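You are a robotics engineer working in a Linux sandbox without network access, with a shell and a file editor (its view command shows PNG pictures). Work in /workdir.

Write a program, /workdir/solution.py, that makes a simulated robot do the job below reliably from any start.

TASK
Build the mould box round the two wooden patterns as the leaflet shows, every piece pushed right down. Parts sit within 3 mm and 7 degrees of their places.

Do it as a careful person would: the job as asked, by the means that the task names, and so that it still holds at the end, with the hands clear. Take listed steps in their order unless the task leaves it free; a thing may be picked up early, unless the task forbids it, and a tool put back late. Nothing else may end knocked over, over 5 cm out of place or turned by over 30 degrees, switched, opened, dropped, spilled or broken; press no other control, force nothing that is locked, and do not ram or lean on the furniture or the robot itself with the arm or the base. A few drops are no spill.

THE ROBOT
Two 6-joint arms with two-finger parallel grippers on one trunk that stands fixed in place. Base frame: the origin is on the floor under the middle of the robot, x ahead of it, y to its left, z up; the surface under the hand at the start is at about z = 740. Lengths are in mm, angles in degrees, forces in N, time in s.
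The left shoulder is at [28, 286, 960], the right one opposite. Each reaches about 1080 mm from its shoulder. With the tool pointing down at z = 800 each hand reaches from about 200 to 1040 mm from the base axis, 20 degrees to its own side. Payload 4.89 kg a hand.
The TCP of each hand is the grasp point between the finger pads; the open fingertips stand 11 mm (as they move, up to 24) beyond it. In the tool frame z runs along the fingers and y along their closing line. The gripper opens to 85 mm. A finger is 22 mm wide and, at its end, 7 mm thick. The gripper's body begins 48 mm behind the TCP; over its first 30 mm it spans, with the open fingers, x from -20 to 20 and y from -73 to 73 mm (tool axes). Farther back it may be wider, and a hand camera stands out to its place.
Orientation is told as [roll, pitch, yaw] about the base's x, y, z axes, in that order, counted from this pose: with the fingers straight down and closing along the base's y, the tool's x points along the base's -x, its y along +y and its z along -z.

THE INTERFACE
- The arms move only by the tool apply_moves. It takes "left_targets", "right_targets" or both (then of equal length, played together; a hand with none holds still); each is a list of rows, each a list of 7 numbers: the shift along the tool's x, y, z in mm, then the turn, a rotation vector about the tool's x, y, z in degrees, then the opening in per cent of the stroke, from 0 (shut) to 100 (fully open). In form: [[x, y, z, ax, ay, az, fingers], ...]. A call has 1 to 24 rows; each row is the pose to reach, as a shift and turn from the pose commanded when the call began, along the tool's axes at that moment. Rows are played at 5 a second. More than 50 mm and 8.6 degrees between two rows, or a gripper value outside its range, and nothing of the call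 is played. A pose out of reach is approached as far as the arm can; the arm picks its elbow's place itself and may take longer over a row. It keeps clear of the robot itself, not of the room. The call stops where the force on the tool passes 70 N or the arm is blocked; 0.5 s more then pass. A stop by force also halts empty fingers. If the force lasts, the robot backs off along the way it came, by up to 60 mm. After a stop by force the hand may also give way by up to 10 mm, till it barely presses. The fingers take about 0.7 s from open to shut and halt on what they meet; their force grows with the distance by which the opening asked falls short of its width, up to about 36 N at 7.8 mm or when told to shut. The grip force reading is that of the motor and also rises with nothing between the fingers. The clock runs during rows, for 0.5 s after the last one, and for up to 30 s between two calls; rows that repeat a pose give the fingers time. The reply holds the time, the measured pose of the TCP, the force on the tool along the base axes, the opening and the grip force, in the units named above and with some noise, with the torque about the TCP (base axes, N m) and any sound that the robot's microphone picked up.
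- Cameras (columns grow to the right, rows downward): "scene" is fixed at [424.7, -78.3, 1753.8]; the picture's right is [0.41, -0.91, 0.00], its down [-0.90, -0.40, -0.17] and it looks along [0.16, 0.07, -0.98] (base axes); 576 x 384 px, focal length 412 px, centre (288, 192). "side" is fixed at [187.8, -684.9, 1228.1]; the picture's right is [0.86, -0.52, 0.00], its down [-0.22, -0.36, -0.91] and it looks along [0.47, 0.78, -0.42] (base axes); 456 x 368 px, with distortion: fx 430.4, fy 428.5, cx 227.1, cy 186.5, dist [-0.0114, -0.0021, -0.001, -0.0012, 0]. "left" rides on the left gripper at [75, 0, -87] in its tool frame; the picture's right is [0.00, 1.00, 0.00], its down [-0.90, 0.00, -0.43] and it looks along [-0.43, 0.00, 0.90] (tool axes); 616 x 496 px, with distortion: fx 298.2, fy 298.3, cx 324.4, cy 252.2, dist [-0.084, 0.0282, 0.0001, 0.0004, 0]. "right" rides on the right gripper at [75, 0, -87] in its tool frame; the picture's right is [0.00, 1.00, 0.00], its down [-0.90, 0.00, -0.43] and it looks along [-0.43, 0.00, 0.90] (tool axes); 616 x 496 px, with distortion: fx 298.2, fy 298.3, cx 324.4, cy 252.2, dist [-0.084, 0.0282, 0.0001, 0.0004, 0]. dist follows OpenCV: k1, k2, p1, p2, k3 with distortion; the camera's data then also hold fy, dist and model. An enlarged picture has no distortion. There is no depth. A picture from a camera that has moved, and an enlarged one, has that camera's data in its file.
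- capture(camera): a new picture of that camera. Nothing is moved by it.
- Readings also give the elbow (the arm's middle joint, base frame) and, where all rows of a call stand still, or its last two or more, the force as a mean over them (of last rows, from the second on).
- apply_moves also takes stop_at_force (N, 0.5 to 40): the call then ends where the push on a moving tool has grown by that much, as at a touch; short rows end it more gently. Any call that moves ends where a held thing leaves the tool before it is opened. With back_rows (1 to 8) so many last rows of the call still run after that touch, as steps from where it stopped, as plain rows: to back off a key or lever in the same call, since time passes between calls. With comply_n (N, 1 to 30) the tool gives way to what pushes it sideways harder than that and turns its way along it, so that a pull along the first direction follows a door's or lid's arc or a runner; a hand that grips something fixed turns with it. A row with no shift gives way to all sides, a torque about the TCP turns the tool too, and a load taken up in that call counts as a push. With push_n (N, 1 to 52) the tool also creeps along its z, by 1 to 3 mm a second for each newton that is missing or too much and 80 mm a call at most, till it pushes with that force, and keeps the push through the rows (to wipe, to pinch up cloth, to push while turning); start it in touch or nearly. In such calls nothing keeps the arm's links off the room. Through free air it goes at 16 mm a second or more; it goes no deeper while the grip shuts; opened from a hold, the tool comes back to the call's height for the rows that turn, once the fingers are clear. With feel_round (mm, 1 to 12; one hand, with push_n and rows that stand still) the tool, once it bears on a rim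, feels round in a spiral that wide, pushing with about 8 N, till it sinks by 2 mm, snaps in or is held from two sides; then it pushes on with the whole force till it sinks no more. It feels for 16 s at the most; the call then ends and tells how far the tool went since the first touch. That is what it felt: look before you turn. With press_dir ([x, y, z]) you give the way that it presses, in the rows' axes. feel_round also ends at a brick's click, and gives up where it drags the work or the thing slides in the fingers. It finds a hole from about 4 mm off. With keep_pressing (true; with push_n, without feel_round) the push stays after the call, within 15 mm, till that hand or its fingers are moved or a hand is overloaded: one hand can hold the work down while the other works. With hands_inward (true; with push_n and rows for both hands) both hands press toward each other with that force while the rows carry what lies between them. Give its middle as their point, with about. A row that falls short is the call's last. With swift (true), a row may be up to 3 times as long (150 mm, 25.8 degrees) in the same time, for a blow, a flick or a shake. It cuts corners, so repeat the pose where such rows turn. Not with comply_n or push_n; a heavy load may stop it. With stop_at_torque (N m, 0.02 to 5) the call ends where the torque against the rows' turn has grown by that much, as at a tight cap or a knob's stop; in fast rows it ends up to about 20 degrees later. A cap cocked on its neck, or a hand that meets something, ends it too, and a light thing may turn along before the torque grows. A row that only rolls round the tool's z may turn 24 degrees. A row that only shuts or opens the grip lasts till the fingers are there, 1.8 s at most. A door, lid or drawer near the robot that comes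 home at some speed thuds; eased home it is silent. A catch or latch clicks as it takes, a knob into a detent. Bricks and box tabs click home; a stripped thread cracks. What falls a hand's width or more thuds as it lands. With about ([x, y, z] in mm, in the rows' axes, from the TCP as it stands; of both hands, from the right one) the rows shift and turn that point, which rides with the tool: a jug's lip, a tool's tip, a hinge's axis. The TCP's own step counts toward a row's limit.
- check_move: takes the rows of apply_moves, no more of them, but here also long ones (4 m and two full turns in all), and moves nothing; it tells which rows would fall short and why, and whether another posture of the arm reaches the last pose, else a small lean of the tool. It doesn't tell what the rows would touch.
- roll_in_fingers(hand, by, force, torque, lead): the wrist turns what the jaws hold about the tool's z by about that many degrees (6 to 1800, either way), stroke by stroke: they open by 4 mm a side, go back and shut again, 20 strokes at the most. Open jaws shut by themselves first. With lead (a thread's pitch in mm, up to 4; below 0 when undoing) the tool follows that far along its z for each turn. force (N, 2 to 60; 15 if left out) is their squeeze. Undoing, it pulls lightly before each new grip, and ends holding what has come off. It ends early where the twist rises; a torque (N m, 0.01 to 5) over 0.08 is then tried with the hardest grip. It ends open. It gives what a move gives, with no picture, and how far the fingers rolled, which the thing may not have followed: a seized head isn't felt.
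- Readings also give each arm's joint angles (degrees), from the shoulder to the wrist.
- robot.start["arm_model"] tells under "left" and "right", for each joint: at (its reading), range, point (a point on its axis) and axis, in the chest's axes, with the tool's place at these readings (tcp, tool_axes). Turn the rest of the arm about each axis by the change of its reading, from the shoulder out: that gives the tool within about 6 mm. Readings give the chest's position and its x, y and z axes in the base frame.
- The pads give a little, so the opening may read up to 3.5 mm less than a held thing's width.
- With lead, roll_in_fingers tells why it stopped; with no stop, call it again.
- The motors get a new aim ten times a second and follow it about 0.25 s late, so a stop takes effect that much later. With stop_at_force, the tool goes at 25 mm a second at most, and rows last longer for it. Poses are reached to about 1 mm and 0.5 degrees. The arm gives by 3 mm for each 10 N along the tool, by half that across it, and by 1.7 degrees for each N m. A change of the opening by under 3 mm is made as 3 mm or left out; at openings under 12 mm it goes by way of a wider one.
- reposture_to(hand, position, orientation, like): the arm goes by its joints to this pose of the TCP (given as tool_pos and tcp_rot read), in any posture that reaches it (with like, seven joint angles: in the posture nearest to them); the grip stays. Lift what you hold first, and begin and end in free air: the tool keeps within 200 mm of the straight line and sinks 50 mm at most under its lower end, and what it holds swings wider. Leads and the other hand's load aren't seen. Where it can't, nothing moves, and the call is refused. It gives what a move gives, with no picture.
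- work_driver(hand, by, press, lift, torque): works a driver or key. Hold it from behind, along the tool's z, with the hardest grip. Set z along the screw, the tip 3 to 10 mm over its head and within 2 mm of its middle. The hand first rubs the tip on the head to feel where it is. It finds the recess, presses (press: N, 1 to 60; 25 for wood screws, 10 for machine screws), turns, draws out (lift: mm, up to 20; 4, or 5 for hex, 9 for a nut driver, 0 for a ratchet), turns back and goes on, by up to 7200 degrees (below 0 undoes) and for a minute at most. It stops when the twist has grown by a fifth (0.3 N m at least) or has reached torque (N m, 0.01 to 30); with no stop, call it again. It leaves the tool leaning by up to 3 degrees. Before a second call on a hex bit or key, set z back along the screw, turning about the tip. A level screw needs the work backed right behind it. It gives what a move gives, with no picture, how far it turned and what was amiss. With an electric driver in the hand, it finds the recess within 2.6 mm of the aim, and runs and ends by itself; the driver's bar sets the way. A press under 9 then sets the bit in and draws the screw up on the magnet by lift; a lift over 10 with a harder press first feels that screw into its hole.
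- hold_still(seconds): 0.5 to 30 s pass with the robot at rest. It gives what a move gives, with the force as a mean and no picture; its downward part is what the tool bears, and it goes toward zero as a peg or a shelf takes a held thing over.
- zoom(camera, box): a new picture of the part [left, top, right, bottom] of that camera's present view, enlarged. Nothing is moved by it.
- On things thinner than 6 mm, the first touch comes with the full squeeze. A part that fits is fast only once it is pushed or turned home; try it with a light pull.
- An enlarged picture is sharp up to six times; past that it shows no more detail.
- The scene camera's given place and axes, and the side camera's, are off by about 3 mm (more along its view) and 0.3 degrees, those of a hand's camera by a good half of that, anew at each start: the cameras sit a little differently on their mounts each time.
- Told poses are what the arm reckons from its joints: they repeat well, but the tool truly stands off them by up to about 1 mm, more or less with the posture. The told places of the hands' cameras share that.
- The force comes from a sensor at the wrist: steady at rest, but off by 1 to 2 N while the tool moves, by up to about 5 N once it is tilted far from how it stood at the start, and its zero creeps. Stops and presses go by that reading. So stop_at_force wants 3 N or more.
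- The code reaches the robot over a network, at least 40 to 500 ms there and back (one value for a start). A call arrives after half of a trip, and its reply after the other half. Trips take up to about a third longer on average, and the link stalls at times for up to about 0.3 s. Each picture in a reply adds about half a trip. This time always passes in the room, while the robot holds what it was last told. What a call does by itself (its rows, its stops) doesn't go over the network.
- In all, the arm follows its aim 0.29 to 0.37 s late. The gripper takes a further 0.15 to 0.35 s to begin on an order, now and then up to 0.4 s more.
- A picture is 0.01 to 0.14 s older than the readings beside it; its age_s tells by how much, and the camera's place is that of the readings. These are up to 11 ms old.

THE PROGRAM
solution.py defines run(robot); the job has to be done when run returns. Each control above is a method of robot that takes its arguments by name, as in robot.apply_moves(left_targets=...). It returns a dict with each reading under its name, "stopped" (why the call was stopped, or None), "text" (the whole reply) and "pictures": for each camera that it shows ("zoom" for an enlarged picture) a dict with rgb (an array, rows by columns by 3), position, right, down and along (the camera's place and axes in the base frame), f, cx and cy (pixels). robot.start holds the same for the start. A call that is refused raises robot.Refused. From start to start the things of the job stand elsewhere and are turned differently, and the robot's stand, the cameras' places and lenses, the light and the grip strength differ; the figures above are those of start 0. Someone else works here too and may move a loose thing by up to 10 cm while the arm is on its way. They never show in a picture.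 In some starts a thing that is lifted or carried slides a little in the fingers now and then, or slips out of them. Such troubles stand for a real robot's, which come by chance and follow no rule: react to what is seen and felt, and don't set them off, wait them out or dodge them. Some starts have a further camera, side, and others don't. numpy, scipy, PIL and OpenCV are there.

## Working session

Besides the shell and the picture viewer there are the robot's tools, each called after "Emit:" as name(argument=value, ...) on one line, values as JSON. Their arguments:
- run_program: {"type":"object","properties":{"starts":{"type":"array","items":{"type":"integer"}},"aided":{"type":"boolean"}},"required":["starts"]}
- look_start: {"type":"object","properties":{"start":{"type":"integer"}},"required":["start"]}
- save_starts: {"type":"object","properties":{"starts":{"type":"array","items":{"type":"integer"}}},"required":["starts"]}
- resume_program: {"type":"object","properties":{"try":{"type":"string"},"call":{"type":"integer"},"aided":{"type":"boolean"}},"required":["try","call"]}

Start 0 reads:
time_s: 0.0
left_tool_pos: [535.0, 168.1, 1060.8]
left_tcp_rot: [0.0, 0.0, 0.0]
left_wrist_force: [0.0, 0.0, 0.0]
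left_ft_torque: [0.0, 0.0, 0.0]
left_finger_gap: 85.2
left_gripper_force: 0.1
left_joint angles: [13.5, 5.0, 0.0, 96.9, 101.9, 90.0, 13.6]
left_elbow: [94.2, 405.0, 1383.0]
right_tool_pos: [720.6, -307.0, 1005.2]
right_tcp_rot: [0.0, 0.0, 0.0]
right_wrist_force: [0.0, 0.0, 0.0]
right_ft_torque: [0.0, 0.0, 0.0]
right_finger_gap: 85.2
right_gripper_force: 0.0
right_joint angles: [-1.8, 24.7, 0.0, 79.9, 104.6, 90.0, -1.8]
right_elbow: [238.1, -419.0, 1345.8]
chest position: [0.0, 0.2, 959.9]
chest axes: [[1.0, 0.0, 0.0], [0.0, 1.0, 0.0], [0.0, 0.0, 1.0]]
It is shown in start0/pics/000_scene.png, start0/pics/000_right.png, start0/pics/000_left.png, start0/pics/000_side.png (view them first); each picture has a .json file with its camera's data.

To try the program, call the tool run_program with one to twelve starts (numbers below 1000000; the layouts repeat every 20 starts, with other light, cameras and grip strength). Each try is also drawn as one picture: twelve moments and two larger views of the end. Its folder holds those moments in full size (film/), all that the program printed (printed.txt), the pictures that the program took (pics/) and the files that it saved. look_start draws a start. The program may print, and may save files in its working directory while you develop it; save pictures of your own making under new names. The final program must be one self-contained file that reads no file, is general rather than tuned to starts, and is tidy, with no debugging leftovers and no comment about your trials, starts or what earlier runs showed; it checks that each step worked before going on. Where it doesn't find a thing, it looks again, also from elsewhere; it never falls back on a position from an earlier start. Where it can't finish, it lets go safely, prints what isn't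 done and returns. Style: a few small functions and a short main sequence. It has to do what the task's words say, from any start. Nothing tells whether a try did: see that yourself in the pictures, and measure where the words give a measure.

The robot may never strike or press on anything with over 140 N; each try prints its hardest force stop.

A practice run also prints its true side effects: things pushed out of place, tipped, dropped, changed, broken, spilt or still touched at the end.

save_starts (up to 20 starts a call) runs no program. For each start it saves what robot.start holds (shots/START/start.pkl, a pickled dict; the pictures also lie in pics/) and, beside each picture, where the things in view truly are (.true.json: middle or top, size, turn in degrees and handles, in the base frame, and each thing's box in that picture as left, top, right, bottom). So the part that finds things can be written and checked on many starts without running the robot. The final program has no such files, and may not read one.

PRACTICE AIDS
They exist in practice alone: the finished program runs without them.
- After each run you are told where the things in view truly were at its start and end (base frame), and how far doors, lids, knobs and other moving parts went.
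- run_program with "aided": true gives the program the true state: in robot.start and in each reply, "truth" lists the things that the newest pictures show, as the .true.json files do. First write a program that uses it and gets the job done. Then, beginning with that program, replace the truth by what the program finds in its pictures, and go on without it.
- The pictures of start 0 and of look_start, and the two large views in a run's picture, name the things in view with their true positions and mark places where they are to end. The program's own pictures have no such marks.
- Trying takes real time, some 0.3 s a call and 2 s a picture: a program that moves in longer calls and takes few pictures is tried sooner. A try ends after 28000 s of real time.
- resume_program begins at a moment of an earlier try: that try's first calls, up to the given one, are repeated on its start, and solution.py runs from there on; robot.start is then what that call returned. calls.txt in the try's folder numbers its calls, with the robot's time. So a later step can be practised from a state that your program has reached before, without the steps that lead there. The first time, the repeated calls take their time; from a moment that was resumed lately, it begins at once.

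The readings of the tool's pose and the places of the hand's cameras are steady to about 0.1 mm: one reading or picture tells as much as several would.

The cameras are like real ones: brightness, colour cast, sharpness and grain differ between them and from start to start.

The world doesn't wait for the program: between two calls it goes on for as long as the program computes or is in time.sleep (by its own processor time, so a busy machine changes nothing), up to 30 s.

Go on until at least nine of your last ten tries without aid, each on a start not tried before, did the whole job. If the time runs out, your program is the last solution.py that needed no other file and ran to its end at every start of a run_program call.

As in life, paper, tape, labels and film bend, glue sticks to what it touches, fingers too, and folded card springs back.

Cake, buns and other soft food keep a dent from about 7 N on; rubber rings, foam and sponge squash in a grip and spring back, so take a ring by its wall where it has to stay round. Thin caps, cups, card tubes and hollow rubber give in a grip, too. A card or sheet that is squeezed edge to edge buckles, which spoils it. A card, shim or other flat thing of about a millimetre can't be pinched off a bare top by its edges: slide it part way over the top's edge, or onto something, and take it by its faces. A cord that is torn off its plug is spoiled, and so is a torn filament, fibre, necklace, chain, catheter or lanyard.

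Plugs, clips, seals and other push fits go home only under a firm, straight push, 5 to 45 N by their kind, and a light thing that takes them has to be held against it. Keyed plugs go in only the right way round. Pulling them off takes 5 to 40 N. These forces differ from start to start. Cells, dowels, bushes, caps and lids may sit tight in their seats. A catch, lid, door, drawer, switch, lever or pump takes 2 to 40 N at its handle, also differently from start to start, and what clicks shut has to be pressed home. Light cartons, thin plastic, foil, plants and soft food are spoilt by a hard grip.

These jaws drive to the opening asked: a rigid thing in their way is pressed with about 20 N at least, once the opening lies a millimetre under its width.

```bash
cd /workdir; ls -laR . | head -60; cat start0/pics/*.json
```

```text
.:
total 16
drwxr-xr-x  4 agent agent 4096 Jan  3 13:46 .
drwxr-xr-x 22 root  root  4096 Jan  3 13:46 ..
drwxr-xr-x  2 agent agent 4096 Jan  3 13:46 pics
drwxr-xr-x  3 agent agent 4096 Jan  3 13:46 start0

./pics:
total 8
drwxr-xr-x 2 agent agent 4096 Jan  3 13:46 .
drwxr-xr-x 4 agent agent 4096 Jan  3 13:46 ..

./start0:
total 12
drwxr-xr-x 3 agent agent 4096 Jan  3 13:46 .
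drwxr-xr-x 4 agent agent 4096 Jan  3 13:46 ..
drwxr-xr-x 2 agent agent 4096 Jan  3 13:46 pics

./start0/pics:
total 1336
drwxr-xr-x 2 agent agent   4096 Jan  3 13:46 .
drwxr-xr-x 3 agent agent   4096 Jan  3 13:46 ..
-rw-r--r-- 1 agent agent    266 Jan  1  1970 000_left.json
-rw-r--r-- 1 agent agent 382499 Jan  1  1970 000_left.png
-rw-r--r-- 1 agent agent    273 Jan  1  1970 000_right.json
-rw-r--r-- 1 agent agent 358334 Jan  1  1970 000_right.png
-rw-r--r-- 1 agent agent    194 Jan  1  1970 000_scene.json
-rw-r--r-- 1 agent agent 371554 Jan  1  1970 000_scene.png
-rw-r--r-- 1 agent agent    276 Jan  1  1970 000_side.json
-rw-r--r-- 1 agent agent 223923 Jan  1  1970 000_side.png
{"position": [459.8, 167.9, 1147.4], "right": [0.0001, 1.0, -0.001], "down": [0.9033, 0.0003, 0.429], "along": [0.429, -0.001, -0.9033], "f": 298.2, "cx": 324.4, "cy": 252.2, "fy": 298.3, "dist": [-0.084, 0.0282, 0.0001, 0.0004, 0], "model": "radial", "age_s": 0.02}{"position": [645.8, -306.5, 1093.0], "right": [0.0013, 1.0, -0.0003], "down": [0.9034, -0.0011, 0.4287], "along": [0.4287, -0.0008, -0.9034], "f": 298.2, "cx": 324.4, "cy": 252.2, "fy": 298.3, "dist": [-0.084, 0.0282, 0.0001, 0.0004, 0], "model": "radial", "age_s": 0.047}{"position": [424.7, -78.3, 1753.8], "right": [0.407, -0.9134, 0.0], "down": [-0.8997, -0.4009, -0.1727], "along": [0.1578, 0.0703, -0.985], "f": 412.0, "cx": 288.0, "cy": 192.0, "age_s": 0.017}{"position": [187.8, -684.9, 1228.1], "right": [0.8556, -0.5177, 0.0], "down": [-0.2191, -0.362, -0.9061], "along": [0.4691, 0.7752, -0.4231], "f": 430.4, "cx": 227.1, "cy": 186.5, "fy": 428.5, "dist": [-0.0114, -0.0021, -0.001, -0.0012, 0], "model": "radial", "age_s": 0.043}
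```

View /workdir/start0/pics/000_scene.png

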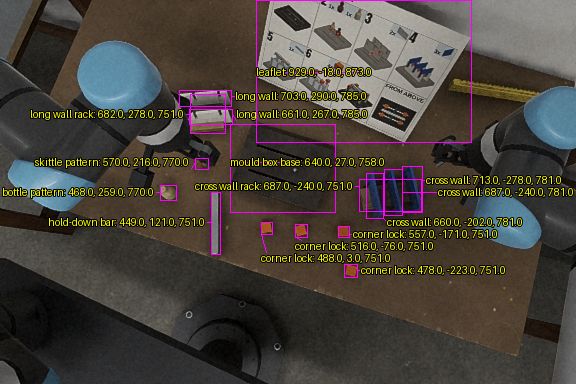

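View /workdir/start0/pics/000_right.png

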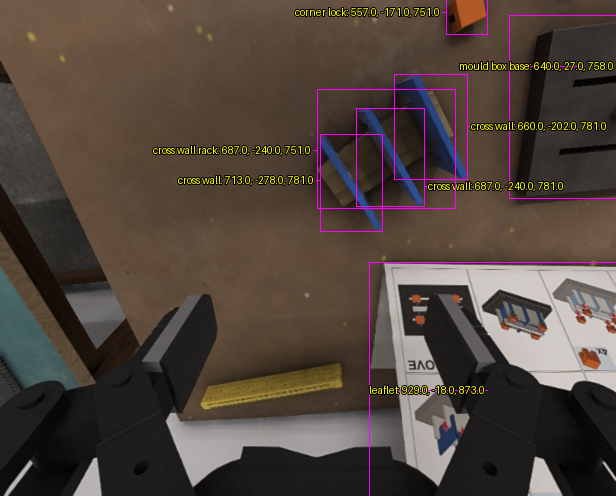

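View /workdir/start0/pics/000_left.png

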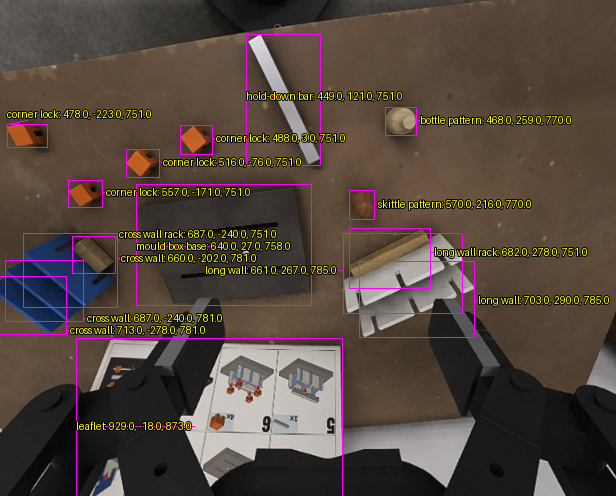

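View /workdir/start0/pics/000_side.png

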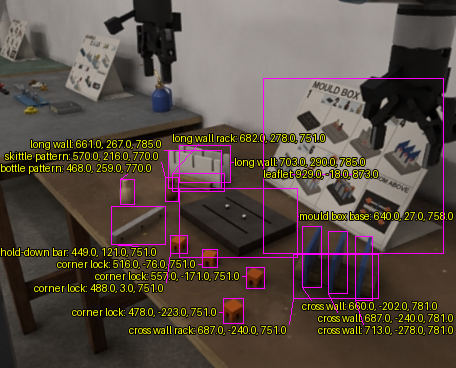

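Emit:
save_starts(starts=[0,1,2,3,4,5,6,7,8,9,10,11,12,13,14,15,16,17,18,19])

```text
shots/0: start.pkl, pics/000_scene.true.json, pics/000_right.true.json, pics/000_left.true.json, pics/000_side.true.json
shots/1: start.pkl, pics/000_scene.true.json, pics/000_right.true.json, pics/000_left.true.json, pics/000_side.true.json
shots/2: start.pkl, pics/000_scene.true.json, pics/000_right.true.json, pics/000_left.true.json, pics/000_side.true.json
shots/3: start.pkl, pics/000_scene.true.json, pics/000_right.true.json, pics/000_left.true.json, pics/000_side.true.json
shots/4: start.pkl, pics/000_scene.true.json, pics/000_right.true.json, pics/000_left.true.json, pics/000_side.true.json
shots/5: start.pkl, pics/000_scene.true.json, pics/000_right.true.json, pics/000_left.true.json, pics/000_side.true.json
shots/6: start.pkl, pics/000_scene.true.json, pics/000_right.true.json, pics/000_left.true.json, pics/000_side.true.json
shots/7: start.pkl, pics/000_scene.true.json, pics/000_right.true.json, pics/000_left.true.json, pics/000_side.true.json
shots/8: start.pkl, pics/000_scene.true.json, pics/000_right.true.json, pics/000_left.true.json, pics/000_side.true.json
shots/9: start.pkl, pics/000_scene.true.json, pics/000_right.true.json, pics/000_left.true.json, pics/000_side.true.json
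shots/10: start.pkl, pics/000_scene.true.json, pics/000_right.true.json, pics/000_left.true.json, pics/000_side.true.json
shots/11: start.pkl, pics/000_scene.true.json, pics/000_right.true.json, pics/000_left.true.json, pics/000_side.true.json
shots/12: start.pkl, pics/000_scene.true.json, pics/000_right.true.json, pics/000_left.true.json, pics/000_side.true.json
shots/13: start.pkl, pics/000_scene.true.json, pics/000_right.true.json, pics/000_left.true.json, pics/000_side.true.json
shots/14: start.pkl, pics/000_scene.true.json, pics/000_right.true.json, pics/000_left.true.json, pics/000_side.true.json
shots/15: start.pkl, pics/000_scene.true.json, pics/000_right.true.json, pics/000_left.true.json, pics/000_side.true.json
shots/16: start.pkl, pics/000_scene.true.json, pics/000_right.true.json, pics/000_left.true.json, pics/000_side.true.json
shots/17: start.pkl, pics/000_scene.true.json, pics/000_right.true.json, pics/000_left.true.json, pics/000_side.true.json
shots/18: start.pkl, pics/000_scene.true.json, pics/000_right.true.json, pics/000_left.true.json, pics/000_side.true.json
shots/19: start.pkl, pics/000_scene.true.json, pics/000_right.true.json, pics/000_left.true.json, pics/000_side.true.json
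```

```bash
cd /workdir; ls; ls shots shots/0 shots/0/*; cat shots/0/pics/*scene*.true.json; nproc; free -g; python3 -c "import cv2,scipy,numpy;print(cv2.__version__,scipy.__version__,numpy.__version__)"; pip list 2>/dev/null
```

```text
pics
shots
start0
shots/0/start.pkl

shots:
0
1
10
11
12
13
14
15
16
17
18
19
2
3
4
5
6
7
8
9

shots/0:
pics
start.pkl

shots/0/pics:
000_left.json
000_left.png
000_left.true.json
000_right.json
000_right.png
000_right.true.json
000_scene.json
000_scene.png
000_scene.true.json
000_side.json
000_side.png
000_side.true.json
{"time_s": 0.0, "things": [{"name": "mould box base", "centre": [640.0, 27.0, 758.0], "size": [220.0, 160.0, 36.0], "yaw": -84.0, "tilt": 0, "foot_top_z": [740.0, 776.0], "box": [230, 124, 335, 212]}, {"name": "bottle pattern", "centre": [468.0, 259.0, 770.0], "size": [32.0, 31.0, 60.0], "yaw": -3.0, "tilt": 0, "foot_top_z": [740.0, 800.0], "box": [160, 185, 176, 200]}, {"name": "skittle pattern", "centre": [570.0, 216.0, 770.0], "size": [33.0, 33.0, 60.0], "yaw": -24.0, "tilt": 0, "foot_top_z": [740.0, 800.0], "box": [195, 158, 208, 169]}, {"name": "long wall", "centre": [661.0, 267.0, 785.0], "size": [160.0, 6.0, 78.0], "yaw": -60.0, "tilt": 0, "foot_top_z": [746.0, 824.0], "box": [189, 109, 232, 124]}, {"name": "long wall", "centre": [703.0, 290.0, 785.0], "size": [160.0, 6.0, 78.0], "yaw": -60.0, "tilt": 0, "foot_top_z": [746.0, 824.0], "box": [179, 90, 231, 106]}, {"name": "cross wall", "centre": [660.0, -202.0, 781.0], "size": [100.0, 6.0, 70.0], "yaw": 35.0, "tilt": 0, "foot_top_z": [746.0, 816.0], "box": [366, 173, 383, 218]}, {"name": "cross wall", "centre": [687.0, -240.0, 781.0], "size": [100.0, 6.0, 70.0], "yaw": 35.0, "tilt": 0, "foot_top_z": [746.0, 816.0], "box": [384, 169, 402, 215]}, {"name": "cross wall",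 "centre": [713.0, -278.0, 781.0], "size": [100.0, 6.0, 70.0], "yaw": 35.0, "tilt": 0, "foot_top_z": [746.0, 816.0], "box": [402, 166, 422, 212]}, {"name": "hold-down bar", "centre": [449.0, 121.0, 751.0], "size": [150.0, 16.0, 22.0], "yaw": 25.0, "tilt": 0, "foot_top_z": [740.0, 762.0], "box": [211, 192, 220, 254]}, {"name": "corner lock", "centre": [516.0, -76.0, 751.0], "size": [24.0, 24.0, 22.0], "yaw": 41.0, "tilt": 0, "foot_top_z": [740.0, 762.0], "box": [295, 224, 307, 237]}, {"name": "corner lock", "centre": [557.0, -171.0, 751.0], "size": [24.0, 24.0, 22.0], "yaw": 24.0, "tilt": 0, "foot_top_z": [740.0, 762.0], "box": [338, 226, 349, 237]}, {"name": "corner lock", "centre": [488.0, 3.0, 751.0], "size": [24.0, 24.0, 22.0], "yaw": -56.0, "tilt": 0, "foot_top_z": [740.0, 762.0], "box": [261, 222, 272, 234]}, {"name": "corner lock", "centre": [478.0, -223.0, 751.0], "size": [24.0, 24.0, 22.0], "yaw": -82.0, "tilt": 0, "foot_top_z": [740.0, 762.0], "box": [344, 264, 357, 277]}, {"name": "cross wall rack", "centre": [687.0, -240.0, 751.0], "size": [140.0, 52.0, 22.0], "yaw": -55.0, "tilt": 0, "foot_top_z": [740.0, 762.0], "box": [359, 179, 421, 211]}, {"name": "long wall rack", "centre": [682.0, 278.0, 751.0], "size": [120.0, 90.0, 22.0], "yaw": -60.0, "tilt": 0, "foot_top_z": [740.0, 762.0], "box": [190, 94, 225, 133]}, {"name": "leaflet", "centre": [929.0, -18.0, 873.0], "size": [420.0, 193.0, 265.0], "yaw": -91.0, "tilt": 0, "foot_top_z": [740.0, 1005.0], "box": [256, 0, 471, 142]}]}2
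               total        used        free      shared  buff/cache   available
Mem:               3           0           3           0           0           3
Swap:              0           0           0
4.12.0 1.16.1 2.3.5
```

```bash
cd /workdir; cat > /tmp/a.py <<'E'
import pickle,json,numpy as np,cv2
s=pickle.load(open('shots/0/start.pkl','rb'))
for k,v in s.items():
    if k=='pictures':
        for c,p in v.items(): print(c,{a:(b if a!='rgb' else b.shape) for a,b in p.items()})
    else: print(k,repr(v))
for i in range(20):
    s=pickle.load(open(f'shots/{i}/start.pkl','rb'))
    print('----',i,list(s['pictures']),s['left_tool_pos'],s['right_tool_pos'],s['left_tcp_rot'],s['right_tcp_rot'],s['pictures']['scene']['position'],s['pictures']['scene']['rgb'].shape,s['pictures']['left']['rgb'].shape,s['pictures']['left']['f'])
    d={}
    for c in ['scene','left','right','side']:
        for t in json.load(open(f'shots/{i}/pics/000_{c}.true.json'))['things']:
            d[(t['name'],tuple(t['centre']))]=t
    for k,t in sorted(d.items()): print('  ',t['name'],t['centre'],t['size'],t['yaw'])
ims=[cv2.imread(f'shots/{i}/pics/000_scene.png') for i in range(20)]
ims=[cv2.resize(m,(576,384)) for m in ims]
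for j in range(2):
    sub=ims[j*10:j*10+10]+[np.zeros_like(ims[0])]*2
    cv2.imwrite(f'/tmp/m{j}.png',np.vstack([np.hstack(sub[r*3:r*3+3]) for r in range(4)]))
E
python3 /tmp/a.py > /tmp/a.txt; head -120 /tmp/a.txt
```

```text
stopped None
text 'time_s: 0.0\nleft_tool_pos: [535.0, 168.1, 1060.8]\nleft_tcp_rot: [0.0, 0.0, 0.0]\nleft_wrist_force: [0.0, 0.0, 0.0]\nleft_ft_torque: [0.0, 0.0, 0.0]\nleft_finger_gap: 85.2\nleft_gripper_force: 0.1\nleft_joint angles: [13.5, 5.0, 0.0, 96.9, 101.9, 90.0, 13.6]\nleft_elbow: [94.2, 405.0, 1383.0]\nright_tool_pos: [720.6, -307.0, 1005.2]\nright_tcp_rot: [0.0, 0.0, 0.0]\nright_wrist_force: [0.0, 0.0, 0.0]\nright_ft_torque: [0.0, 0.0, 0.0]\nright_finger_gap: 85.2\nright_gripper_force: 0.0\nright_joint angles: [-1.8, 24.7, 0.0, 79.9, 104.6, 90.0, -1.8]\nright_elbow: [238.1, -419.0, 1345.8]\nchest position: [0.0, 0.2, 959.9]\nchest axes: [[1.0, 0.0, 0.0], [0.0, 1.0, 0.0], [0.0, 0.0, 1.0]]'
time_s 0.0
left_tool_pos [535.0, 168.1, 1060.8]
left_tcp_rot [0.0, 0.0, 0.0]
left_wrist_force [0.0, 0.0, 0.0]
left_ft_torque [0.0, 0.0, 0.0]
left_finger_gap 85.2
left_gripper_force 0.1
left_joint angles [13.5, 5.0, 0.0, 96.9, 101.9, 90.0, 13.6]
left_elbow [94.2, 405.0, 1383.0]
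right_tool_pos [720.6, -307.0, 1005.2]
right_tcp_rot [0.0, 0.0, 0.0]
right_wrist_force [0.0, 0.0, 0.0]
right_ft_torque [0.0, 0.0, 0.0]
right_finger_gap 85.2
right_gripper_force 0.0
right_joint angles [-1.8, 24.7, 0.0, 79.9, 104.6, 90.0, -1.8]
right_elbow [238.1, -419.0, 1345.8]
chest position [0.0, 0.2, 959.9]
chest axes [[1.0, 0.0, 0.0], [0.0, 1.0, 0.0], [0.0, 0.0, 1.0]]
scene {'position': array([ 424.7,  -78.3, 1753.8]), 'right': array([ 0.407 , -0.9134,  0.    ]), 'down': array([-0.8997, -0.4009, -0.1727]), 'along': array([ 0.1578,  0.0703, -0.985 ]), 'f': 412.0, 'cx': 288.0, 'cy': 192.0, 'age_s': 0.017, 'rgb': (384, 576, 3)}
right {'position': array([ 645.8, -306.5, 1093. ]), 'right': array([ 1.3e-03,  1.0e+00, -3.0e-04]), 'down': array([ 0.9034, -0.0011,  0.4287]), 'along': array([ 4.287e-01, -8.000e-04, -9.034e-01]), 'f': 298.2, 'cx': 324.4, 'cy': 252.2, 'fy': 298.3, 'dist': array([-0.084 ,  0.0282,  0.0001,  0.0004,  0.    ]), 'model': 'radial', 'age_s': 0.047, 'rgb': (496, 616, 3)}
left {'position': array([ 459.8,  167.9, 1147.4]), 'right': array([ 1.e-04,  1.e+00, -1.e-03]), 'down': array([9.033e-01, 3.000e-04, 4.290e-01]), 'along': array([ 0.429 , -0.001 , -0.9033]), 'f': 298.2, 'cx': 324.4, 'cy': 252.2, 'fy': 298.3, 'dist': array([-0.084 ,  0.0282,  0.0001,  0.0004,  0.    ]), 'model': 'radial', 'age_s': 0.02, 'rgb': (496, 616, 3)}
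side {'position': array([ 187.8, -684.9, 1228.1]), 'right': array([ 0.8556, -0.5177,  0.    ]), 'down': array([-0.2191, -0.362 , -0.9061]), 'along': array([ 0.4691,  0.7752, -0.4231]), 'f': 430.4, 'cx': 227.1, 'cy': 186.5, 'fy': 428.5, 'dist': array([-0.0114, -0.0021, -0.001 , -0.0012,  0.    ]), 'model': 'radial', 'age_s': 0.043, 'rgb': (368, 456, 3)}
arm_model {'left': {'at': [13.52, 4.99, 0.0, 96.89, 101.9, 89.97, 13.55], 'range': [[-170.0, 170.0], [-95.0, 112.0], [0.0, 0.0], [2.0, 164.0], [-66.0, 273.0], [-170.0, 170.0], [-175.0, 175.0]], 'point': [[60.0, 420.0, 0.0], [27.7, 285.8, 0.0], [27.7, 285.8, 0.0], [94.3, 404.5, 423.4], [467.3, 314.9, 342.7], [437.6, 191.4, 342.7], [534.9, 168.0, 242.7]], 'axis': [[0.0, 0.0, -1.0], [0.2337, 0.9723, 0.0], [0.0, 0.0, 0.0], [0.2337, 0.9723, 0.0], [-0.2337, -0.9723, 0.0], [0.9723, -0.2337, 0.0004], [-0.0003, 0.0005, 1.0]], 'slides': [False, False, False, False, False, False, False], 'tcp': [534.9, 167.9, 100.7], 'tool_axes': [[-1.0, -0.0006, -0.0003], [-0.0006, 1.0, -0.0005], [0.0003, -0.0005, -1.0]]}, 'right': {'at': [-1.82, 24.68, 0.0, 79.94, 104.61, 89.99, -1.79], 'range': [[-170.0, 170.0], [-95.0, 112.0], [0.0, 0.0], [2.0, 164.0], [-66.0, 273.0], [-170.0, 170.0], [-175.0, 175.0]], 'point': [[60.0, -420.0, 0.0], [64.4, -282.1, 0.0], [64.4, -282.1, 0.0], [237.6, -418.6, 386.2], [616.7, -430.7, 287.3], [620.7, -303.8, 287.3], [720.7, -306.9, 187.2]], 'axis': [[0.0, 0.0, 1.0], [0.0318, 0.9995, 0.0], [0.0, 0.0, 0.0], [0.0318, 0.9995, 0.0], [-0.0318, -0.9995, 0.0], [-0.9995, 0.0318, 0.0001], [-0.0001, 0.0002, -1.0]], 'slides': [False, False, False, False, False, False, False], 'tcp': [720.6, -306.9, 45.2], 'tool_axes': [[-1.0, 0.0006, 0.0001], [0.0006, 1.0, 0.0002], [-0.0001, 0.0002, -1.0]]}}
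---- 0 ['scene', 'right', 'left', 'side'] [535.0, 168.1, 1060.8] [720.6, -307.0, 1005.2] [0.0, 0.0, 0.0] [0.0, 0.0, 0.0] [ 424.7  -78.3 1753.8] (384, 576, 3) (496, 616, 3) 298.2
   bottle pattern [468.0, 259.0, 770.0] [32.0, 31.0, 60.0] -3.0
   corner lock [478.0, -223.0, 751.0] [24.0, 24.0, 22.0] -82.0
   corner lock [488.0, 3.0, 751.0] [24.0, 24.0, 22.0] -56.0
   corner lock [516.0, -76.0, 751.0] [24.0, 24.0, 22.0] 41.0
   corner lock [557.0, -171.0, 751.0] [24.0, 24.0, 22.0] 24.0
   cross wall [660.0, -202.0, 781.0] [100.0, 6.0, 70.0] 35.0
   cross wall [687.0, -240.0, 781.0] [100.0, 6.0, 70.0] 35.0
   cross wall [713.0, -278.0, 781.0] [100.0, 6.0, 70.0] 35.0
   cross wall rack [687.0, -240.0, 751.0] [140.0, 52.0, 22.0] -55.0
   hold-down bar [449.0, 121.0, 751.0] [150.0, 16.0, 22.0] 25.0
   leaflet [929.0, -18.0, 873.0] [420.0, 193.0, 265.0] -91.0
   long wall [661.0, 267.0, 785.0] [160.0, 6.0, 78.0] -60.0
   long wall [703.0, 290.0, 785.0] [160.0, 6.0, 78.0] -60.0
   long wall rack [682.0, 278.0, 751.0] [120.0, 90.0, 22.0] -60.0
   mould box base [640.0, 27.0, 758.0] [220.0, 160.0, 36.0] -84.0
   skittle pattern [570.0, 216.0, 770.0] [33.0, 33.0, 60.0] -24.0
---- 1 ['scene', 'right', 'left', 'side'] [656.5, 159.1, 1012.9] [491.8, -351.9, 1082.7] [0.0, 0.0, 0.0] [0.1, -0.1, 0.0] [ 236.7  -34.6 1748.4] (384, 576, 3) (496, 616, 3) 298.2
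   bottle pattern [316.0, 109.0, 770.0] [32.0, 31.0, 60.0] -19.0
   corner lock [358.0, -350.0, 751.0] [24.0, 24.0, 22.0] -119.0
   corner lock [452.0, -307.0, 751.0] [24.0, 24.0, 22.0] -132.0
   corner lock [563.0, -129.0, 751.0] [24.0, 24.0, 22.0] -102.0
   corner lock [565.0, -330.0, 751.0] [24.0, 24.0, 22.0] 146.0
   cross wall [412.0, -212.0, 781.0] [100.0, 6.0, 70.0] -28.0
   cross wall [433.0, -171.0, 781.0] [100.0, 6.0, 70.0] -28.0
   cross wall [455.0, -131.0, 781.0] [100.0, 6.0, 70.0] -28.0
   cross wall rack [433.0, -171.0, 751.0] [140.0, 52.0, 22.0] -118.0
   hold-down bar [317.0, -48.0, 751.0] [150.0, 16.0, 22.0] -180.0
   leaflet [808.0, 28.0, 873.0] [420.0, 193.0, 265.0] -84.0
   long wall [498.0, 258.0, 785.0] [160.0, 6.0, 78.0] -105.0
   long wall [544.0, 245.0, 785.0] [160.0, 6.0, 78.0] -105.0
   long wall rack [521.0, 252.0, 751.0] [120.0, 90.0, 22.0] -105.0
   mould box base [543.0, 18.0, 758.0] [220.0, 160.0, 36.0] 5.0
   skittle pattern [376.0, 231.0, 770.0] [33.0, 33.0, 60.0] -117.0
---- 2 ['scene', 'right', 'left', 'side'] [581.9, 192.9, 1033.4] [537.9, -253.6, 1036.6] [0.0, 0.0, 0.0] [0.0, -0.1, 0.0] [  87.   -44.9 1715.6] (384, 576, 3) (496, 616, 3) 298.2
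   bottle pattern [272.0, 252.0, 770.0] [32.0, 31.0, 60.0] -49.0
   corner lock [267.0, -117.0, 751.0] [24.0, 24.0, 22.0] -85.0
   corner lock [281.0, 33.0, 751.0] [24.0, 24.0, 22.0] 62.0
   corner lock [492.0, -144.0, 751.0] [24.0, 24.0, 22.0] 3.0
   corner lock [606.0, -163.0, 751.0] [24.0, 24.0, 22.0] 165.0
   cross wall [411.0, -261.0, 781.0] [100.0, 6.0, 70.0] -1.0
   cross wall [411.0, -215.0, 781.0] [100.0, 6.0, 70.0] -1.0
   cross wall [412.0, -169.0, 781.0] [100.0, 6.0, 70.0] -1.0
   cross wall rack [411.0, -215.0, 751.0] [140.0, 52.0, 22.0] -91.0
   hold-down bar [462.0, -91.0, 751.0] [150.0, 16.0, 22.0] -179.0
   leaflet [738.0, 110.0, 873.0] [420.0, 193.0, 265.0] -85.0
   long wall [416.0, 341.0, 785.0] [160.0, 6.0, 78.0] -70.0
   long wall [461.0, 358.0, 785.0] [160.0, 6.0, 78.0] -70.0
   long wall rack [439.0, 349.0, 751.0] [120.0, 90.0, 22.0] -70.0
   mould box base [485.0, 66.0, 758.0] [220.0, 160.0, 36.0] 87.0
   skittle pattern [293.0, 374.0, 770.0] [33.0, 33.0, 60.0] -78.0
---- 3 ['scene', 'right', 'left', 'side'] [600.0, 260.4, 1032.8] [614.9, -270.4, 1024.3] [0.1, 0.0, -0.1] [-0.1, 0.0, 0.0] [ 243.9 -166.5 1728.8] (384, 576, 3) (496, 616, 3) 298.2
   bottle pattern [351.0, 241.0, 770.0] [32.0, 31.0, 60.0] -179.0
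   corner lock [457.0, -230.0, 751.0] [24.0, 24.0, 22.0] 0.0
   corner lock [474.0, -137.0, 751.0] [24.0, 24.0, 22.0] -83.0
   corner lock [542.0, -17.0, 751.0] [24.0, 24.0, 22.0] -142.0
   corner lock [677.0, -196.0, 751.0] [24.0, 24.0, 22.0] -91.0
   cross wall [553.0, -99.0, 781.0] [100.0, 6.0, 70.0] 23.0
   cross wall [571.0, -141.0, 781.0] [100.0, 6.0, 70.0] 23.0
   cross wall [589.0, -183.0, 781.0] [100.0, 6.0, 70.0] 23.0
   cross wall rack [571.0, -141.0, 751.0] [140.0, 52.0, 22.0] -67.0
   hold-down bar [375.0, 100.0, 751.0] [150.0, 16.0, 22.0] 25.0
   leaflet [820.0, 102.0, 873.0] [420.0, 193.0, 265.0] -87.0
   long wall [489.0, 365.0, 785.0] [160.0, 6.0, 78.0] -95.0
   long wall [537.0, 360.0, 785.0] [160.0, 6.0, 78.0] -95.0
   long wall rack [513.0, 362.0, 751.0] [120.0, 90.0, 22.0] -95.0
   mould box base [554.0, 129.0, 758.0] [220.0, 160.0, 36.0] -87.0
   skittle pattern [341.0, 321.0, 770.0] [33.0, 33.0, 60.0] -7.0
---- 4 ['scene', 'right', 'left', 'side'] [646.4, 280.0, 994.4] [672.0, -175.2, 1010.7] [0.0, 0.0, 0.0] [0.0, 0.0, 0.0] [ 240.3  -81.2 1728.2] (384, 576, 3) (496, 616, 3) 298.2
   bottle pattern [265.0, 333.0, 770.0] [32.0, 31.0, 60.0] -81.0
   corner lock [278.0, 110.0, 751.0] [24.0, 24.0, 22.0] 120.0
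   corner lock [444.0, -64.0, 751.0] [24.0, 24.0, 22.0] 168.0
   corner lock [451.0, -283.0, 751.0] [24.0, 24.0, 22.0] 8.0
   corner lock [491.0, -51.0, 751.0] [24.0, 24.0, 22.0] -108.0
   cross wall [530.0, -134.0, 781.0] [100.0, 6.0, 70.0] 3.0
   cross wall [532.0, -180.0, 781.0] [100.0, 6.0, 70.0] 3.0
   cross wall [534.0, -226.0, 781.0] [100.0, 6.0, 70.0] 3.0
   cross wall rack [532.0, -180.0, 751.0] [140.0, 52.0, 22.0] -87.0
   hold-down bar [357.0, -116.0, 751.0] [150.0, 16.0, 22.0] 110.0
   leaflet [808.0, 32.0, 873.0] [420.0, 193.0, 265.0] -83.0
   long wall [523.0, 318.0, 785.0] [160.0, 6.0, 78.0] -77.0
   long wall [570.0, 329.0, 785.0] [160.0, 6.0, 78.0] -77.0
   long wall rack [546.0, 324.0, 751.0] [120.0, 90.0, 22.0] -77.0
   mould box base [482.0, 98.0, 758.0] [220.0, 160.0, 36.0] 13.0
   skittle pattern [346.0, 369.0, 770.0] [33.0, 33.0, 60.0] -118.0
---- 5 ['scene', 'right', 'left', 'side'] [539.1, 154.2, 1009.9] [634.2, -267.9, 1071.5] [0.0, 0.0, 0.0] [0.0, 0.1, -0.2] [ 323.1 -317.4 1701.4] (384, 576, 3) (496, 616, 3) 298.2
   bottle pattern [415.0, 150.0, 770.0] [32.0, 31.0, 60.0] 86.0
   corner lock [445.0, -70.0, 751.0] [24.0, 24.0, 22.0] 38.0
   corner lock [477.0, 185.0, 751.0] [24.0, 24.0, 22.0] -23.0
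   corner lock [489.0, -375.0, 751.0] [24.0, 24.0, 22.0] 108.0
   corner lock [629.0, -333.0, 751.0] [24.0, 24.0, 22.0] 169.0
   cross wall [492.0, -168.0, 781.0] [100.0, 6.0, 70.0] 1.0
   cross wall [493.0, -214.0, 781.0] [100.0, 6.0, 70.0] 1.0
   cross wall [494.0, -260.0, 781.0] [100.0, 6.0, 70.0] 1.0
```

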